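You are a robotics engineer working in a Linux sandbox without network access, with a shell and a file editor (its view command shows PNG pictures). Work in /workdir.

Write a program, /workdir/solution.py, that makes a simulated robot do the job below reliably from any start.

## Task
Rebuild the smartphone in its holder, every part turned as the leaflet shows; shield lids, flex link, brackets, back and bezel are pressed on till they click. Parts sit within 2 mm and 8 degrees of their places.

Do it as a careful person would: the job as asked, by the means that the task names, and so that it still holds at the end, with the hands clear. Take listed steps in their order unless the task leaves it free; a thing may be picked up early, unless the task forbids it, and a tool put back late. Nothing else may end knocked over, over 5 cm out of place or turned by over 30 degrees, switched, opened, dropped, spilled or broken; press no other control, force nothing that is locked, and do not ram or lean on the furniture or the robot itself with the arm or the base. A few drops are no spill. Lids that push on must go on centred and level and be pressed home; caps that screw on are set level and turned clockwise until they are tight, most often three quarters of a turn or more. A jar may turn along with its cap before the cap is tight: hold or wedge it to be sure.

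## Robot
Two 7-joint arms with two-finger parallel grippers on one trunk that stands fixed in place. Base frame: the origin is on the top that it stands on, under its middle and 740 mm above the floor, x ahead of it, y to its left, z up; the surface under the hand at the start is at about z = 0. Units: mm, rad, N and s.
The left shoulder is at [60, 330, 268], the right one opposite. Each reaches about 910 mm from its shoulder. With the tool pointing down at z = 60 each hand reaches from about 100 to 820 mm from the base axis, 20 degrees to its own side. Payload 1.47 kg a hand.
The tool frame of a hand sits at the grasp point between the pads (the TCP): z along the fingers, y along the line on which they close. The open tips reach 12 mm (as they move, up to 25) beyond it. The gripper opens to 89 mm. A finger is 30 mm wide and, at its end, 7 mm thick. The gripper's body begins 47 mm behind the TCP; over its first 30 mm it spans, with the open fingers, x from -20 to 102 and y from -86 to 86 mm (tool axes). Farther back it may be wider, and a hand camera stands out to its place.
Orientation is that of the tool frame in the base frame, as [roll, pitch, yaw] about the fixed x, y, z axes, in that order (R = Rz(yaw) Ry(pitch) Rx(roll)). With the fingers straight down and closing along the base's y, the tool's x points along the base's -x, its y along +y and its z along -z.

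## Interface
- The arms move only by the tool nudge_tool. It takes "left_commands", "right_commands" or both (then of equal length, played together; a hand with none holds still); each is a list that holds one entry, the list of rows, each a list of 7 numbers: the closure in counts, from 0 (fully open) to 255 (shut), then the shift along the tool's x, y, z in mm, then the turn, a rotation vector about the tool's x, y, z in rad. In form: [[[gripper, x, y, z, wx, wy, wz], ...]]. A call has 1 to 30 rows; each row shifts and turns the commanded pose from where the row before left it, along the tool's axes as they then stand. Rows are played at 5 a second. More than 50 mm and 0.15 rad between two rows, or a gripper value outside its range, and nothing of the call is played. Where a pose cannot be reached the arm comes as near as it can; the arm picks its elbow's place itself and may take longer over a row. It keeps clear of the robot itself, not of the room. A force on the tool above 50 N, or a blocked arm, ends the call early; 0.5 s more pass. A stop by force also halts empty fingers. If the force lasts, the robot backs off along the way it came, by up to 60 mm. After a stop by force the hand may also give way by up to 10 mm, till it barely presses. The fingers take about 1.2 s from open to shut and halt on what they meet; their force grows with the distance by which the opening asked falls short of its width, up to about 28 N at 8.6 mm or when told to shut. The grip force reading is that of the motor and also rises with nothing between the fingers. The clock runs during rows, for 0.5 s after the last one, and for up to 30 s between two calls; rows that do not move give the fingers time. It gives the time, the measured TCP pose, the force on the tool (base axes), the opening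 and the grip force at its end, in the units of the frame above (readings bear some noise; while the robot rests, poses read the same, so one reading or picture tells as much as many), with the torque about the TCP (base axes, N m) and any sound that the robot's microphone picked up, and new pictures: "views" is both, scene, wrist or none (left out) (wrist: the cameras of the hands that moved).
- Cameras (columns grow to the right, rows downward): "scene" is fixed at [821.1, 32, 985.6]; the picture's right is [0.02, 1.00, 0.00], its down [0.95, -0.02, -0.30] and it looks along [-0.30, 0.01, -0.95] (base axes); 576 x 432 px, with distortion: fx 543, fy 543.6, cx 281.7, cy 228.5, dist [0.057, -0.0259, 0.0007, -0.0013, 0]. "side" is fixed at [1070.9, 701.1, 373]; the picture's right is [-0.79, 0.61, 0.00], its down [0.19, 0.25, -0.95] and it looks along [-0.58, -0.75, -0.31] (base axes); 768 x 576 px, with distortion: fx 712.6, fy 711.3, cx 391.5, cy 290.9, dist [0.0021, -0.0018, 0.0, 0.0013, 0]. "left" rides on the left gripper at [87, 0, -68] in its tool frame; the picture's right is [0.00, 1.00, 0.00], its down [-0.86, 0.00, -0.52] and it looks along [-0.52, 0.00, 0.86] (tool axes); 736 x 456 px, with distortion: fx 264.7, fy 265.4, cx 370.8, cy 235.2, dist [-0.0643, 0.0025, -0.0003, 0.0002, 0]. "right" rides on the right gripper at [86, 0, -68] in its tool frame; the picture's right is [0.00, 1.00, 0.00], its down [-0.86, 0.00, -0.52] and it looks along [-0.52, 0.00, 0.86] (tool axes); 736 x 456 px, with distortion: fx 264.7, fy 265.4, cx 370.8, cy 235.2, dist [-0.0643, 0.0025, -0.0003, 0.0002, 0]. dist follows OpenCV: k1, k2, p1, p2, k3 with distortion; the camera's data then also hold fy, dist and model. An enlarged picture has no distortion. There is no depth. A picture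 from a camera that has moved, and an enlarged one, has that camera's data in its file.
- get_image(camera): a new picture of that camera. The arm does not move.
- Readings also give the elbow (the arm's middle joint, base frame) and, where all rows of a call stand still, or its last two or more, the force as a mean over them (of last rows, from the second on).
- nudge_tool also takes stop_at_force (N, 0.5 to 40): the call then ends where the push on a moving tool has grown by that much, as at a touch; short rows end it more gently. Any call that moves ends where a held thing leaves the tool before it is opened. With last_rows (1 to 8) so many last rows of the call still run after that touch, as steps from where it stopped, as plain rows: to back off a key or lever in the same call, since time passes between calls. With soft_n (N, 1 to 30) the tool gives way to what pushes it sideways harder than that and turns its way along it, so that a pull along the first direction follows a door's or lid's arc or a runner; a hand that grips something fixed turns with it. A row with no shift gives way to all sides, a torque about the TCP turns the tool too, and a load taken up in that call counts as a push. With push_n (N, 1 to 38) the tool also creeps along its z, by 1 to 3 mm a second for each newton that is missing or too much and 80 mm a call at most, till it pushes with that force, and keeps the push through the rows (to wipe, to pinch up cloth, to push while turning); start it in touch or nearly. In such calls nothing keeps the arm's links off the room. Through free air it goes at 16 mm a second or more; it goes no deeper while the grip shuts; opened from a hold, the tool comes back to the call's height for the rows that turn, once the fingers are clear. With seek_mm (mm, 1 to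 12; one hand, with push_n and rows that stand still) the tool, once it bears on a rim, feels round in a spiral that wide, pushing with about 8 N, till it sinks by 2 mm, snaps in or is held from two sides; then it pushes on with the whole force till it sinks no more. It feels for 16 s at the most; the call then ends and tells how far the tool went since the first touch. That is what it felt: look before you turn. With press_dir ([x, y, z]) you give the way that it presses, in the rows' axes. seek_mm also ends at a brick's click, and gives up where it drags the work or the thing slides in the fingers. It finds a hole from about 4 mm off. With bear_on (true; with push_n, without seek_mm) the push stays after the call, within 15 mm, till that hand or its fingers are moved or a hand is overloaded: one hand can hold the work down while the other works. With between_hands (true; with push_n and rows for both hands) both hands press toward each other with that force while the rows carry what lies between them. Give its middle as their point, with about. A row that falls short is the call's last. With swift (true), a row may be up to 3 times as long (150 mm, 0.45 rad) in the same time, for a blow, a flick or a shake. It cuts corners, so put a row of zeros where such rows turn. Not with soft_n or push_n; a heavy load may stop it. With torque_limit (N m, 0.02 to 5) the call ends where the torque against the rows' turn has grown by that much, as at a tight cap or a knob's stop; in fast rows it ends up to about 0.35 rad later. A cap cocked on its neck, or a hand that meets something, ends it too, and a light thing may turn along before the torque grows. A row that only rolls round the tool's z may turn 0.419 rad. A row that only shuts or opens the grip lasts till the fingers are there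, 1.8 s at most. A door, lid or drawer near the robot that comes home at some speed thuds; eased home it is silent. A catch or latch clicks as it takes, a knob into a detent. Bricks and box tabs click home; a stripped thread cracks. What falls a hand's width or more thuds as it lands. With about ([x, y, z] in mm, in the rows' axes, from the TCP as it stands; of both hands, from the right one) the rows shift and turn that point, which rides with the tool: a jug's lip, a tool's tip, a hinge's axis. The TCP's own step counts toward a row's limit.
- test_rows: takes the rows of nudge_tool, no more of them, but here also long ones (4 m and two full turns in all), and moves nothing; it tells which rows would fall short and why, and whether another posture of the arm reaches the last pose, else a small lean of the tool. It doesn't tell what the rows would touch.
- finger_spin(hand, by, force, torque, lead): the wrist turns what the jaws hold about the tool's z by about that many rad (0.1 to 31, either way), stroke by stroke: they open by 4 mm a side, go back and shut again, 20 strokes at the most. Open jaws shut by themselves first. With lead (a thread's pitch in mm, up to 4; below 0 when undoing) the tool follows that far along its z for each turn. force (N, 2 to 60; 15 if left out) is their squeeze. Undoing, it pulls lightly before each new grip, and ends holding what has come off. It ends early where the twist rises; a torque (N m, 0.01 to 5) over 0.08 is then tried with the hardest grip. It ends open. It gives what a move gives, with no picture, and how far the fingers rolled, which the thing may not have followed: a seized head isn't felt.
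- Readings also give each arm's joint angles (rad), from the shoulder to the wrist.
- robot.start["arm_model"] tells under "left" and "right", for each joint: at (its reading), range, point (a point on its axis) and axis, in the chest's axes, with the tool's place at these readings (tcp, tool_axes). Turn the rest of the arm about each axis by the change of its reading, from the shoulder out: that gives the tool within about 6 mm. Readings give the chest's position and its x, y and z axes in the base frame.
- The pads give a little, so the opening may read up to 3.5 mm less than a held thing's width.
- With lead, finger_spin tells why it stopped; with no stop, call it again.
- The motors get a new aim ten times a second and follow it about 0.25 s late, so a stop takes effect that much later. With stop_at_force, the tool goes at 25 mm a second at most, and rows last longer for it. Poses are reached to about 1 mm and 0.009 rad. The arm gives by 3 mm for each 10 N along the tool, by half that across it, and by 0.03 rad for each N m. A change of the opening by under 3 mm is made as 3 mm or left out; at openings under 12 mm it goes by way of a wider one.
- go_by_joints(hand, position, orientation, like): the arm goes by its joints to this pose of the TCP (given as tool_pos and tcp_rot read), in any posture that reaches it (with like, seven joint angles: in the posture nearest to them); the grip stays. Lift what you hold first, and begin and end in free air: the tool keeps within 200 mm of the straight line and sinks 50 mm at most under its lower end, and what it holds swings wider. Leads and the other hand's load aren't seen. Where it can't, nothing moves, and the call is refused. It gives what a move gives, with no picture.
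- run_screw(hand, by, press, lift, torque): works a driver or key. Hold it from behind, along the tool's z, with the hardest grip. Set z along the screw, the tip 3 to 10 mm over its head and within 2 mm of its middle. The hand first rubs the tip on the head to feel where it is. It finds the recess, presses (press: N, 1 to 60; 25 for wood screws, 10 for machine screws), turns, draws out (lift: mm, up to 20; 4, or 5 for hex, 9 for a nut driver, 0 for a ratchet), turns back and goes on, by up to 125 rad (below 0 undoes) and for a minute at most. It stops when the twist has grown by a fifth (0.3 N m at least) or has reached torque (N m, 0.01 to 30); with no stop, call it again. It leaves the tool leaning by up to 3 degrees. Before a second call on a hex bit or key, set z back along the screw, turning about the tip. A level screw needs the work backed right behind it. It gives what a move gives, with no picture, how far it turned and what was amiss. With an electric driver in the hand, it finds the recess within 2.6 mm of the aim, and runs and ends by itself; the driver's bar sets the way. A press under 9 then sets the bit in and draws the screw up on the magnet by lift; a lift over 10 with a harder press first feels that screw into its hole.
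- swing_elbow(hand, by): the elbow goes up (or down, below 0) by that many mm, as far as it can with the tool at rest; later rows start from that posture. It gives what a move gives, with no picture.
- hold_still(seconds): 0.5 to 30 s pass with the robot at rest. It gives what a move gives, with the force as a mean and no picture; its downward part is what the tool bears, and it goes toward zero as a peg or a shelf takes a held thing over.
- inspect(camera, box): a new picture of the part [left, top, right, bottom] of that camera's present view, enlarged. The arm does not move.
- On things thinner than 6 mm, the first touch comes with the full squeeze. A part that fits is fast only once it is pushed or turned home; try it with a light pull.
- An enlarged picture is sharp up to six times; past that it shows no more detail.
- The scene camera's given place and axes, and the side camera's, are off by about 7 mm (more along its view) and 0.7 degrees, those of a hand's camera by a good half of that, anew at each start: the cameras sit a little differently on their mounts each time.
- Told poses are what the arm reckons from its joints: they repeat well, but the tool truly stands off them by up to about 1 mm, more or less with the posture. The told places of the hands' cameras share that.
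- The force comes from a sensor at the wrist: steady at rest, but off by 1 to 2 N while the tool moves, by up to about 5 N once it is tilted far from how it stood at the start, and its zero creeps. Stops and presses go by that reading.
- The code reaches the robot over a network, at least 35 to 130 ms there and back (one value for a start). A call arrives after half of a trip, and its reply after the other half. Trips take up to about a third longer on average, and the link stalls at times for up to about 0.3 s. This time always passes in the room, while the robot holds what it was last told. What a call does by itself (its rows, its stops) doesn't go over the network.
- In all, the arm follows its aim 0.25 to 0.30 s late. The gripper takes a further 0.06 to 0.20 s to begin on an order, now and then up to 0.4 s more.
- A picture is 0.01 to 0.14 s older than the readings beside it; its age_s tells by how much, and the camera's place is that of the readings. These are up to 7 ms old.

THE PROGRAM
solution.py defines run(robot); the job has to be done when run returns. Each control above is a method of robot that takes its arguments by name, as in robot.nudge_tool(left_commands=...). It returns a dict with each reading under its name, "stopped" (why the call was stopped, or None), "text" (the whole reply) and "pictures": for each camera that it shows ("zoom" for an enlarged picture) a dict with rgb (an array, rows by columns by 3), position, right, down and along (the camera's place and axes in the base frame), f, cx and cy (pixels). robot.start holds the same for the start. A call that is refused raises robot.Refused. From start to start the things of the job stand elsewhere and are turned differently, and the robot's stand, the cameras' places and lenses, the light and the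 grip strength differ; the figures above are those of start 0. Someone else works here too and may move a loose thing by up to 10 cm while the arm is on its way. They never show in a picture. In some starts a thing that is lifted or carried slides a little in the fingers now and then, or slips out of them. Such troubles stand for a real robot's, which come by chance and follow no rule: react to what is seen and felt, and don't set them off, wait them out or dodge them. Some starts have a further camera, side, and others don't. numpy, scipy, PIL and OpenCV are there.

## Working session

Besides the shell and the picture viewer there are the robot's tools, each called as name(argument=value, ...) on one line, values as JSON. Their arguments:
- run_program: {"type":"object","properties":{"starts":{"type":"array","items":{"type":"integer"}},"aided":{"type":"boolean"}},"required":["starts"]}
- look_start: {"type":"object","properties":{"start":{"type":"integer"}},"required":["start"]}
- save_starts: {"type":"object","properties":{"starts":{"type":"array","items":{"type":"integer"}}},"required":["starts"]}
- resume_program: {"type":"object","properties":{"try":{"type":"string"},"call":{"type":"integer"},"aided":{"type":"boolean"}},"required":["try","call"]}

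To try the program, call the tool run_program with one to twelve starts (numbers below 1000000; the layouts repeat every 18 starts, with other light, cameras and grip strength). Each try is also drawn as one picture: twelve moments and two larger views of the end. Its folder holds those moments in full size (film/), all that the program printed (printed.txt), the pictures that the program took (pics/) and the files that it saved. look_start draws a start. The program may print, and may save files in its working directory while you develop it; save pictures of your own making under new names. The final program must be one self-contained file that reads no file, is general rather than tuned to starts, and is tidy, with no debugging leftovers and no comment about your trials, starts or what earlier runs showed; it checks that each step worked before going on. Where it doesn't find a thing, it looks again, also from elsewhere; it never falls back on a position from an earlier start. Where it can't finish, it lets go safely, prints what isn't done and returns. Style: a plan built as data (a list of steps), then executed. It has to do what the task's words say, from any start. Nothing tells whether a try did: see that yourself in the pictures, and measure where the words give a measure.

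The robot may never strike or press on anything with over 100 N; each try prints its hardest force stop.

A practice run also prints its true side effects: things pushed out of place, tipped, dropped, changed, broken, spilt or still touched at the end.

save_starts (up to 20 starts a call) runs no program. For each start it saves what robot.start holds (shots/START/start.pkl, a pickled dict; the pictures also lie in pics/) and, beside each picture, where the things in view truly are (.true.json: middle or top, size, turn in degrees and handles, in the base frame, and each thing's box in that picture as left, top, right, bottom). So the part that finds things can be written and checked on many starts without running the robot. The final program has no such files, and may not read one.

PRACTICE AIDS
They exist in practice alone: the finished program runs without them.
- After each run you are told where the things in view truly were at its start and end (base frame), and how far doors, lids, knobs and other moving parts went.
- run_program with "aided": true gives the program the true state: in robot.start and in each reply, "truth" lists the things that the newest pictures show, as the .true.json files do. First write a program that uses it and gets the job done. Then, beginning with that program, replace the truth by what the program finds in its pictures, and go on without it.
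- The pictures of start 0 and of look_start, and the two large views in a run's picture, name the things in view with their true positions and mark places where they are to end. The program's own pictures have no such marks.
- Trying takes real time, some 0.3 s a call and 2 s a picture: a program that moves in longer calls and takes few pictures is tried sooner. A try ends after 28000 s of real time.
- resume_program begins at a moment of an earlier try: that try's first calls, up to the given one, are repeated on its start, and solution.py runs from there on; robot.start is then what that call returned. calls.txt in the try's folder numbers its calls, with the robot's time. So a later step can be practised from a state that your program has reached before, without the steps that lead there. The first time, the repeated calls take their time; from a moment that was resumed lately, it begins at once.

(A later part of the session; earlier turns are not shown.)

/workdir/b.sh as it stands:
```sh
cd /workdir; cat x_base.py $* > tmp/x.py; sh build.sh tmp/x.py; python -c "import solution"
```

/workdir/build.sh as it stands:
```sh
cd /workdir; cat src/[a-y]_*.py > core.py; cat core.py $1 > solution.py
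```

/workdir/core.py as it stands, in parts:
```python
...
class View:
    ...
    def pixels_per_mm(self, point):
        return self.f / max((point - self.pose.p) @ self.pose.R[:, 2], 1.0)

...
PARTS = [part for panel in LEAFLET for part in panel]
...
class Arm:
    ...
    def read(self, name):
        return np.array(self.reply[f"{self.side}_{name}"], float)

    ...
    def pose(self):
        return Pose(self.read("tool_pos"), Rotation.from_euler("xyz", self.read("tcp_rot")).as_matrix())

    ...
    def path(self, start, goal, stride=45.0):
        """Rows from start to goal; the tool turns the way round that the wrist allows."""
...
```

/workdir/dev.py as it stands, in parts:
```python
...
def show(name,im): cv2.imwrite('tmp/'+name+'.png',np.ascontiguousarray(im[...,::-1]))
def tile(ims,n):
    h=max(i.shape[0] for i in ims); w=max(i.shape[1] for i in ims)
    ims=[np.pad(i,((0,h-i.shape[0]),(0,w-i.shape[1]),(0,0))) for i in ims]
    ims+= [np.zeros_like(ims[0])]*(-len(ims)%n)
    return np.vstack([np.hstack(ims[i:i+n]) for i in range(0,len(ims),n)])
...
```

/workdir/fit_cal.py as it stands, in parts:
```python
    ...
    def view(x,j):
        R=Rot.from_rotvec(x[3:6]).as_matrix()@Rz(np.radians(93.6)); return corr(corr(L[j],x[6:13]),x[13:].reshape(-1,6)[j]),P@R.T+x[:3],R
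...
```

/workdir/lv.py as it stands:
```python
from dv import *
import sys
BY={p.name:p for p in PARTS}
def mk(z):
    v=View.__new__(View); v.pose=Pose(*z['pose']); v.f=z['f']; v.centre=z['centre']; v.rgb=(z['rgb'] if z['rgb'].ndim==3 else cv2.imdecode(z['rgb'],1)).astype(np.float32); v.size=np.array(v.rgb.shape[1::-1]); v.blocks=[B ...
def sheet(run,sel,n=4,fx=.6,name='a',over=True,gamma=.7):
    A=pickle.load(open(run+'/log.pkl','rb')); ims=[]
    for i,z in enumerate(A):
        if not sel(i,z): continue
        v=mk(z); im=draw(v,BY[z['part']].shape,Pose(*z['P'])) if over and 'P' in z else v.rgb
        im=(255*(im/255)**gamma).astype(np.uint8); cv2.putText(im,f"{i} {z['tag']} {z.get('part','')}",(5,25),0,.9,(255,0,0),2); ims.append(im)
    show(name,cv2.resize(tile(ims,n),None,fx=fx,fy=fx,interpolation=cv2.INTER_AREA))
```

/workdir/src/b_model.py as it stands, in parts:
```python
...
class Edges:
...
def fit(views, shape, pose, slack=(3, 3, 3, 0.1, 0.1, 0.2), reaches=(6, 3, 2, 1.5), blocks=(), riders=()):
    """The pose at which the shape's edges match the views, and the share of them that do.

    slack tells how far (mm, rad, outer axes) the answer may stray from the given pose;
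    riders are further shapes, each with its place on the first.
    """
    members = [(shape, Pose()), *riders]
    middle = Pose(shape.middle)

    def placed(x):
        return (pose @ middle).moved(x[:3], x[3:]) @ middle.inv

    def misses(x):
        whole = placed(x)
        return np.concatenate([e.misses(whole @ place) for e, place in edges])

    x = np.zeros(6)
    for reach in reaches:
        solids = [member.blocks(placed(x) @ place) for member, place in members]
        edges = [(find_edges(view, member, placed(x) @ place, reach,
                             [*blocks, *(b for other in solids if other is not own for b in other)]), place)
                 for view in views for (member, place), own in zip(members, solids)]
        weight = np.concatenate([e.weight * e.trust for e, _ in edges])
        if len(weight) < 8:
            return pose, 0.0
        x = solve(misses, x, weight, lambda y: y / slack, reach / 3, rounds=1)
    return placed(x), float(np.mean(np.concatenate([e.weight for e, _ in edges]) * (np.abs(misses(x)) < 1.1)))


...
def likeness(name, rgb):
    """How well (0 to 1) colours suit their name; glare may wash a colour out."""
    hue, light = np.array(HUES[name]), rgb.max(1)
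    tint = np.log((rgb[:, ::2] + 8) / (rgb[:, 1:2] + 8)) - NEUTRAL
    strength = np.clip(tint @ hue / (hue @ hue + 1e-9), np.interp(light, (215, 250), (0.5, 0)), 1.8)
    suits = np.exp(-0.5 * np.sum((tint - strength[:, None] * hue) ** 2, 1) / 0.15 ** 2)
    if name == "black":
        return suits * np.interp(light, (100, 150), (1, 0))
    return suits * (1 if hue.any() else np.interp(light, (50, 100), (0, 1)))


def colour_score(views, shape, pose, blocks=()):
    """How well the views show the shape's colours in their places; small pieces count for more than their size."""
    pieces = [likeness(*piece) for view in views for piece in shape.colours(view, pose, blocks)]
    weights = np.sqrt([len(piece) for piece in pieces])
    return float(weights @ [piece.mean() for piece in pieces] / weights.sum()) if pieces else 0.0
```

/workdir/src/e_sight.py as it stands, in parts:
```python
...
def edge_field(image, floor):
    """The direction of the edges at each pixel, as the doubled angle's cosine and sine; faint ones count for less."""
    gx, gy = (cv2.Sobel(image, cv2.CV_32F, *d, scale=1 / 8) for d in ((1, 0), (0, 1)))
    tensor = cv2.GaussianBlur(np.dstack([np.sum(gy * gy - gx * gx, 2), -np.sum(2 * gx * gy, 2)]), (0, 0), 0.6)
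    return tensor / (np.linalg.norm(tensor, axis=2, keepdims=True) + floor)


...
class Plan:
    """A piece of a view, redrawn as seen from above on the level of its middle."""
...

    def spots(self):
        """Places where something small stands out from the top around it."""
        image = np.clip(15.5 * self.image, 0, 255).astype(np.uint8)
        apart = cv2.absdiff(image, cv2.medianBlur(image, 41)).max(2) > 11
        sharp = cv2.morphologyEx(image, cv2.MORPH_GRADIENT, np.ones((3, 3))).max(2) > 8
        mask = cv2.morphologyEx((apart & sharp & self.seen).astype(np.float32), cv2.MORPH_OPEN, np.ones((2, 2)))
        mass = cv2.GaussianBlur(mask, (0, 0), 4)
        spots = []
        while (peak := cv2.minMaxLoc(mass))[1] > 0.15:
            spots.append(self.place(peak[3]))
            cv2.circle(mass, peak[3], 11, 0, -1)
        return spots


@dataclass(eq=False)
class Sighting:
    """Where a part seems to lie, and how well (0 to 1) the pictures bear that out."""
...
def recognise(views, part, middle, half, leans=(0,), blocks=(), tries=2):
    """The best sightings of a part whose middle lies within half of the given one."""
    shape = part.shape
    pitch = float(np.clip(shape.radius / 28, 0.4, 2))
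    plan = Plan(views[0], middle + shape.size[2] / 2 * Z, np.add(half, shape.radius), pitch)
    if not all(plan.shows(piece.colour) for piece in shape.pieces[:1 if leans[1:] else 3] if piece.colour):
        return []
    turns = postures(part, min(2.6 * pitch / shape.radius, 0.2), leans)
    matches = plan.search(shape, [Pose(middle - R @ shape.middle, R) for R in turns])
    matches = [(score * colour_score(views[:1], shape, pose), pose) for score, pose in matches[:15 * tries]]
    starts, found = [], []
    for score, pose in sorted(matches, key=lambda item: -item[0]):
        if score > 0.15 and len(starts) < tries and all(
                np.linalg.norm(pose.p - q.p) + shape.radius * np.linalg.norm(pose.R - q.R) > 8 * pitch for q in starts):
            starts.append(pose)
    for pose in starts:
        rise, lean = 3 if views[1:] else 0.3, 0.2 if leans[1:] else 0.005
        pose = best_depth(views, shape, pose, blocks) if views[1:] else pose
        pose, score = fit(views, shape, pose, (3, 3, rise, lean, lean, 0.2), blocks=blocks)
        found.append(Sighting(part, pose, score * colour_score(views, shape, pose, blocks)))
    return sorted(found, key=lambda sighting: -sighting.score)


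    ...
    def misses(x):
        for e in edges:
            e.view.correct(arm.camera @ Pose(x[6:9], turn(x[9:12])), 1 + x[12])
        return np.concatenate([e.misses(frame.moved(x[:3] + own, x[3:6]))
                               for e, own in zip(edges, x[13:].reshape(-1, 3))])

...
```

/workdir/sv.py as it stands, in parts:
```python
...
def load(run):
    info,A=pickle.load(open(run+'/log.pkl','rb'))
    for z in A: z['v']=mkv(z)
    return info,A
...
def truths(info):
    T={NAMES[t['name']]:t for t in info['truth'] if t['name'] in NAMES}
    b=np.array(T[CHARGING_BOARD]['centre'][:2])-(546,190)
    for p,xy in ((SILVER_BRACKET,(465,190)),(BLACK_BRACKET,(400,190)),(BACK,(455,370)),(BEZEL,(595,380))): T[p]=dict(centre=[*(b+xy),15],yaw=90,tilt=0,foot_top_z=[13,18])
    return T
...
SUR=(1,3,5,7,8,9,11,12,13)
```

View /workdir/tmp/a.png

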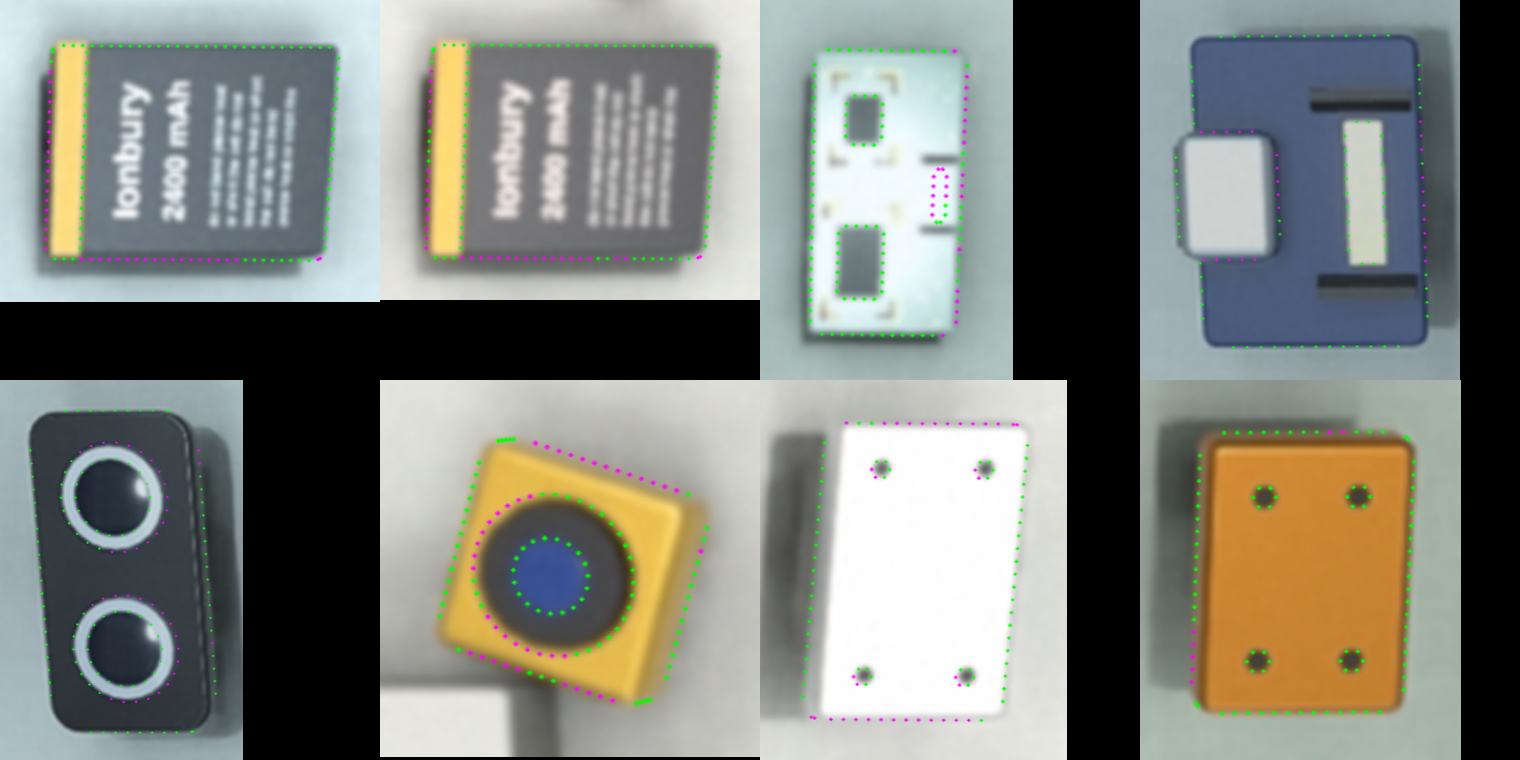

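View /workdir/tmp/b.png

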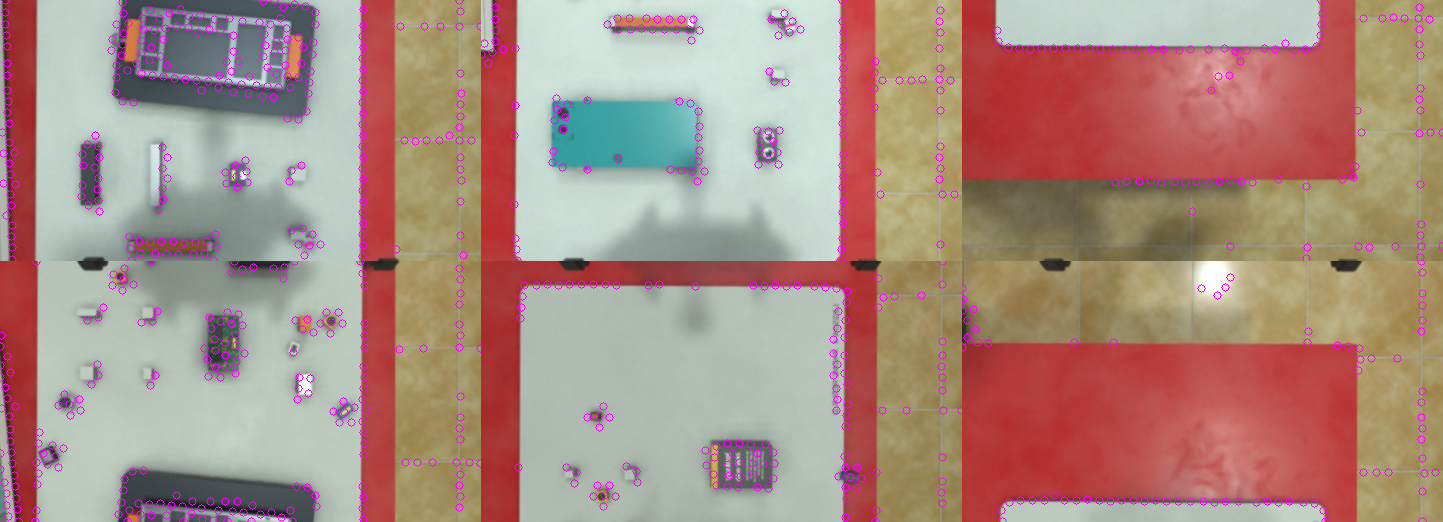

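```bash
cd /workdir; python - <<'E'
s=open('src/e_sight.py').read()
a=s.index('    def spots(self)'); b=s.index('        spots = []')
s=s[:a]+'''    def spots(self):
        """Places where edges of several directions lie close together, as round a small thing."""
        mass = cv2.GaussianBlur(np.linalg.norm(self.field, axis=2), (0, 0), 5)
        mass -= np.linalg.norm(cv2.GaussianBlur(self.field, (0, 0), 5), axis=2)
'''+s[b:]
s=s.replace('[1] > 0.15:','[1] > 0.08:').replace('peak[3], 11,','peak[3], 12,')
s=s.replace('score * colour_score(views, shape, pose, blocks)))','score * colour_score(views, shape, pose, blocks) ** 0.7))')
open('src/e_sight.py','w').write(s)
s=open('src/b_model.py').read()
s=s.replace("/ 0.15 ** 2)","/ (0.16 + 0.1 * strength * np.linalg.norm(hue)) ** 2)").replace("(100, 150), (1, 0)","(120, 190), (1, 0)").replace("(215, 250), (0.5, 0)","(190, 245), (0.5, 0)")
s=s.replace('''    return placed(x), float(np.mean(np.concatenate([e.weight for e, _ in edges]) * (np.abs(misses(x)) < 1.1)))''','''    hits = [e.weight * (np.abs(e.misses(placed(x) @ place)) < 0.8 + 0.12 * e.view.pixels_per_mm(pose.p))
            for e, place in edges]
    return placed(x), float(np.concatenate(hits).mean())''')
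open('src/b_model.py','w').write(s)
E
sh b.sh x_probe.py; cat > tmp/v.py <<'E'
import sys,time; sys.path.insert(0,'.')
from sv import *
ims=[]
for s in SUR:
  info,A=load(f'runs/026_start{s}'); T=truths(info); S=[]; M=[]
  for z in A:
    if z['tag']=='over':
        pl=Plan(z['v'],(500,z['y'],9),(240,130),1); im=np.clip(pl.image**2,0,255).astype(np.uint8); sp_=pl.spots(); S+=sp_
        mass = cv2.GaussianBlur(np.linalg.norm(pl.field, axis=2), (0, 0), 5)-np.linalg.norm(cv2.GaussianBlur(pl.field, (0, 0), 5), axis=2)
        M+=[mass[tuple(((sp-pl.middle)[:2].astype(int)+pl.count)[::-1])] for sp in sp_]
        for sp in sp_: cv2.circle(im,tuple((sp-pl.middle)[:2].astype(int)+pl.count),4,(255,0,255),1)
        if s in(3,9) and abs(z['y'])<400: ims.append(im)
  S=np.array(S); print(s,len(S),[(round(float(d.min())),round(float(M[d.argmin()]),2)) for p in PARTS if p.shape.radius<20 for d in [np.hypot(*(S-T[p]['centre'])[:,:2].T)]])
show('b',tile(ims,4))
E
python tmp/v.py
```

```text
1 1089 [(5, 0.6), (4, 0.75), (3, 0.87), (0, 0.77), (5, 0.84), (12, 0.1), (3, 0.81), (13, 0.11), (5, 0.81), (1, 0.83), (8, 0.26), (7, 0.65), (4, 0.57)]
3 1518 [(5, 0.67), (5, 0.8), (2, 0.87), (1, 0.87), (4, 0.82), (8, 0.74), (5, 0.82), (9, 0.61), (4, 0.73), (2, 0.82), (6, 0.71), (7, 0.61), (2, 0.91)]
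5 1315 [(4, 0.48), (5, 0.77), (4, 0.67), (3, 0.86), (3, 0.82), (7, 0.18), (4, 0.84), (5, 0.26), (6, 0.71), (3, 0.86), (6, 0.73), (7, 0.67), (6, 0.44)]
7 1328 [(6, 0.54), (4, 0.79), (2, 0.87), (3, 0.9), (5, 0.84), (5, 0.65), (4, 0.83), (3, 0.11), (6, 0.76), (1, 0.86), (6, 0.74), (6, 0.68), (5, 0.45)]
8 1362 [(2, 0.85), (4, 0.76), (4, 0.88), (1, 0.88), (5, 0.85), (7, 0.51), (4, 0.86), (4, 0.09), (5, 0.63), (1, 0.85), (5, 0.76), (9, 0.56), (4, 0.6)]
9 1351 [(2, 0.84), (4, 0.79), (2, 0.92), (1, 0.86), (5, 0.81), (8, 0.71), (5, 0.84), (3, 0.12), (6, 0.73), (1, 0.87), (4, 0.74), (7, 0.65), (4, 0.54)]
11 1314 [(6, 0.75), (2, 0.78), (4, 0.88), (3, 0.79), (3, 0.81), (8, 0.69), (4, 0.83), (9, 0.19), (5, 0.77), (1, 0.86), (5, 0.72), (7, 0.62), (5, 0.43)]
12 1607 [(6, 0.65), (4, 0.78), (3, 0.9), (1, 0.87), (4, 0.85), (8, 0.2), (4, 0.84), (4, 0.12), (5, 0.72), (3, 0.89), (6, 0.73), (6, 0.62), (7, 0.37)]
13 1386 [(4, 0.73), (1, 0.83), (1, 0.88), (2, 0.88), (5, 0.84), (8, 0.14), (4, 0.84), (8, 0.1), (5, 0.73), (2, 0.86), (5, 0.75), (7, 0.61), (5, 0.45)]
```

View /workdir/tmp/b.png

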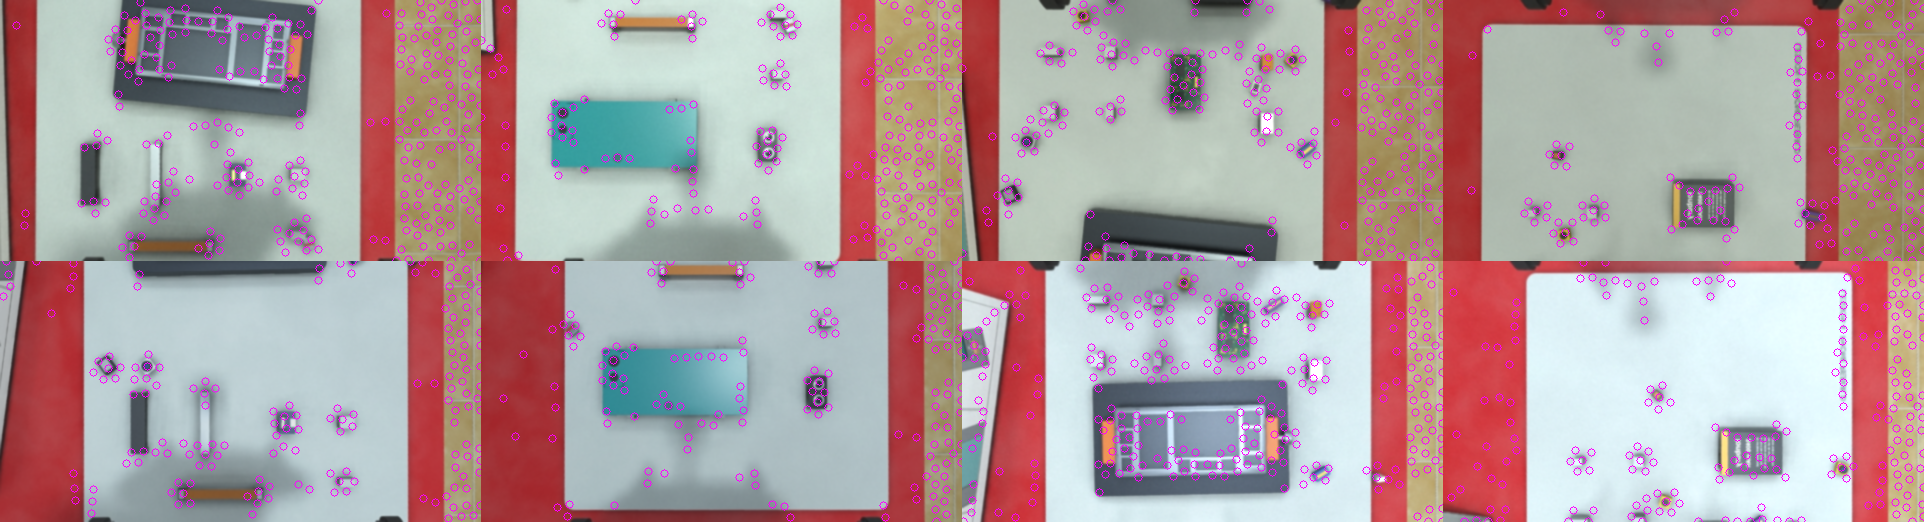

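```bash
cd /workdir; python - <<'E'
s=open('src/e_sight.py').read()
a=s.index('        mass = cv2.Gauss'); b=s.index('@dataclass(eq=False)\nclass Sighting')
s=s[:a]+'''        field = edge_field(self.image, 0.4) * self.seen[..., None]
        mass = cv2.GaussianBlur(np.linalg.norm(field, axis=2), (0, 0), 6.5)
        mass -= np.linalg.norm(cv2.GaussianBlur(field, (0, 0), 6.5), axis=2)
        return [self.place(cell[::-1]) for cell in np.argwhere((mass > 0.1) & (mass == cv2.dilate(mass, np.ones((9, 9)))))]


'''+s[b:]
open('src/e_sight.py','w').write(s)
s=open('tmp/v.py').read()
a=s.index('        mass = '); b=s.index('\n',a)
s=s[:a]+"        f=edge_field(pl.image,.4)*pl.seen[...,None]; mass = cv2.GaussianBlur(np.linalg.norm(f, axis=2), (0, 0), 6.5)-np.linalg.norm(cv2.GaussianBlur(f, (0, 0), 6.5), axis=2)"+s[b:]
open('tmp/v.py','w').write(s)
E
sh b.sh x_probe.py; python tmp/v.py
```

```text
1 130 [(5, 0.36), (1, 0.37), (3, 0.54), (0, 0.45), (7, 0.53), (61, 0.54), (4, 0.54), (74, 0.45), (6, 0.44), (0, 0.44), (11, 0.35), (8, 0.34), (10, 0.7)]
3 137 [(3, 0.31), (4, 0.45), (1, 0.55), (1, 0.54), (6, 0.53), (8, 0.34), (4, 0.61), (9, 0.5), (5, 0.33), (1, 0.5), (7, 0.34), (10, 0.32), (12, 0.72)]
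5 151 [(2, 0.2), (2, 0.43), (4, 0.41), (1, 0.49), (4, 0.52), (10, 0.4), (4, 0.59), (20, 0.59), (7, 0.29), (3, 0.53), (6, 0.34), (8, 0.47), (6, 0.7)]
7 151 [(4, 0.32), (3, 0.45), (1, 0.56), (4, 0.63), (6, 0.54), (6, 0.32), (4, 0.61), (10, 0.24), (3, 0.42), (1, 0.5), (6, 0.34), (11, 0.28), (8, 0.71)]
8 156 [(1, 0.51), (0, 0.4), (4, 0.52), (2, 0.56), (6, 0.53), (6, 0.27), (4, 0.64), (10, 0.18), (6, 0.37), (1, 0.51), (6, 0.39), (9, 0.25), (10, 0.71)]
9 152 [(1, 0.55), (1, 0.44), (1, 0.62), (1, 0.53), (6, 0.53), (8, 0.35), (6, 0.62), (10, 0.37), (3, 0.39), (1, 0.5), (6, 0.4), (10, 0.31), (11, 0.7)]
11 147 [(1, 0.39), (0, 0.41), (3, 0.56), (2, 0.4), (2, 0.53), (8, 0.3), (5, 0.64), (11, 0.25), (3, 0.36), (1, 0.5), (7, 0.37), (8, 0.39), (9, 0.72)]
12 141 [(1, 0.32), (2, 0.44), (2, 0.59), (2, 0.57), (6, 0.56), (8, 0.25), (2, 0.59), (13, 0.29), (4, 0.3), (3, 0.59), (18, 0.59), (7, 0.36), (9, 0.74)]
13 169 [(1, 0.44), (2, 0.44), (1, 0.53), (2, 0.58), (6, 0.53), (7, 0.23), (5, 0.61), (10, 0.25), (4, 0.31), (2, 0.51), (6, 0.38), (9, 0.29), (10, 0.7)]
```

View /workdir/tmp/b.png

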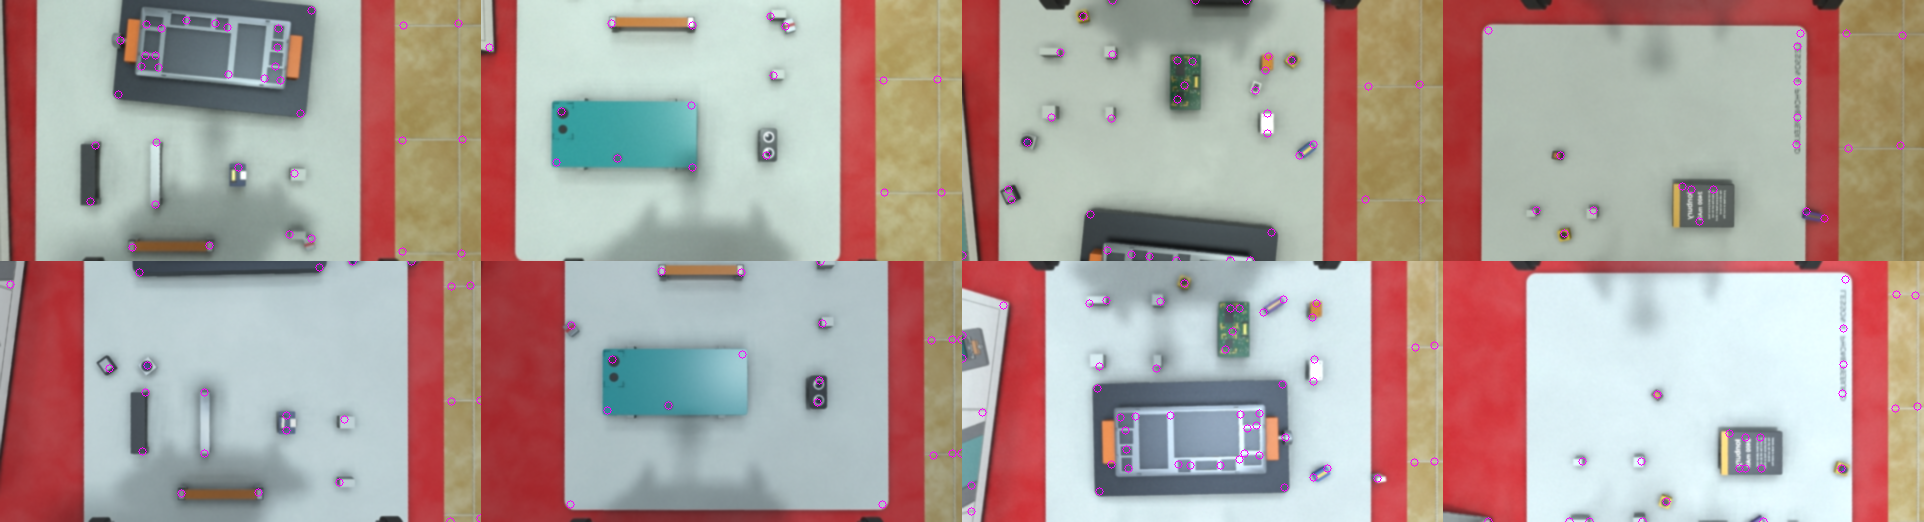

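```bash
cd /workdir; ls -la src; wc -l src/*; cat b.sh
```

```text
total 76
drwxr-xr-x 2 agent agent  4096 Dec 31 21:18 .
drwxr-xr-x 9 agent agent  4096 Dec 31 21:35 ..
-rw-r--r-- 1 agent agent  5417 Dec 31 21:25 a_geom.py
-rw-r--r-- 1 agent agent 12131 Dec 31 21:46 b_model.py
-rw-r--r-- 1 agent agent  7586 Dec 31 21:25 c_parts.py
-rw-r--r-- 1 agent agent  2195 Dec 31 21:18 d_0kin.py
-rw-r--r-- 1 agent agent  7255 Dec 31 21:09 d_arm.py
-rw-r--r-- 1 agent agent  8678 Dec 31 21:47 e_sight.py
-rw-r--r-- 1 agent agent  2421 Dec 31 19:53 f_grasp.py
-rw-r--r-- 1 agent agent 10818 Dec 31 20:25 g_job.py
  154 src/a_geom.py
  251 src/b_model.py
  144 src/c_parts.py
   38 src/d_0kin.py
  154 src/d_arm.py
  170 src/e_sight.py
   61 src/f_grasp.py
  219 src/g_job.py
 1191 total
cd /workdir; cat x_base.py $* > tmp/x.py; sh build.sh tmp/x.py; python -c "import solution"
```

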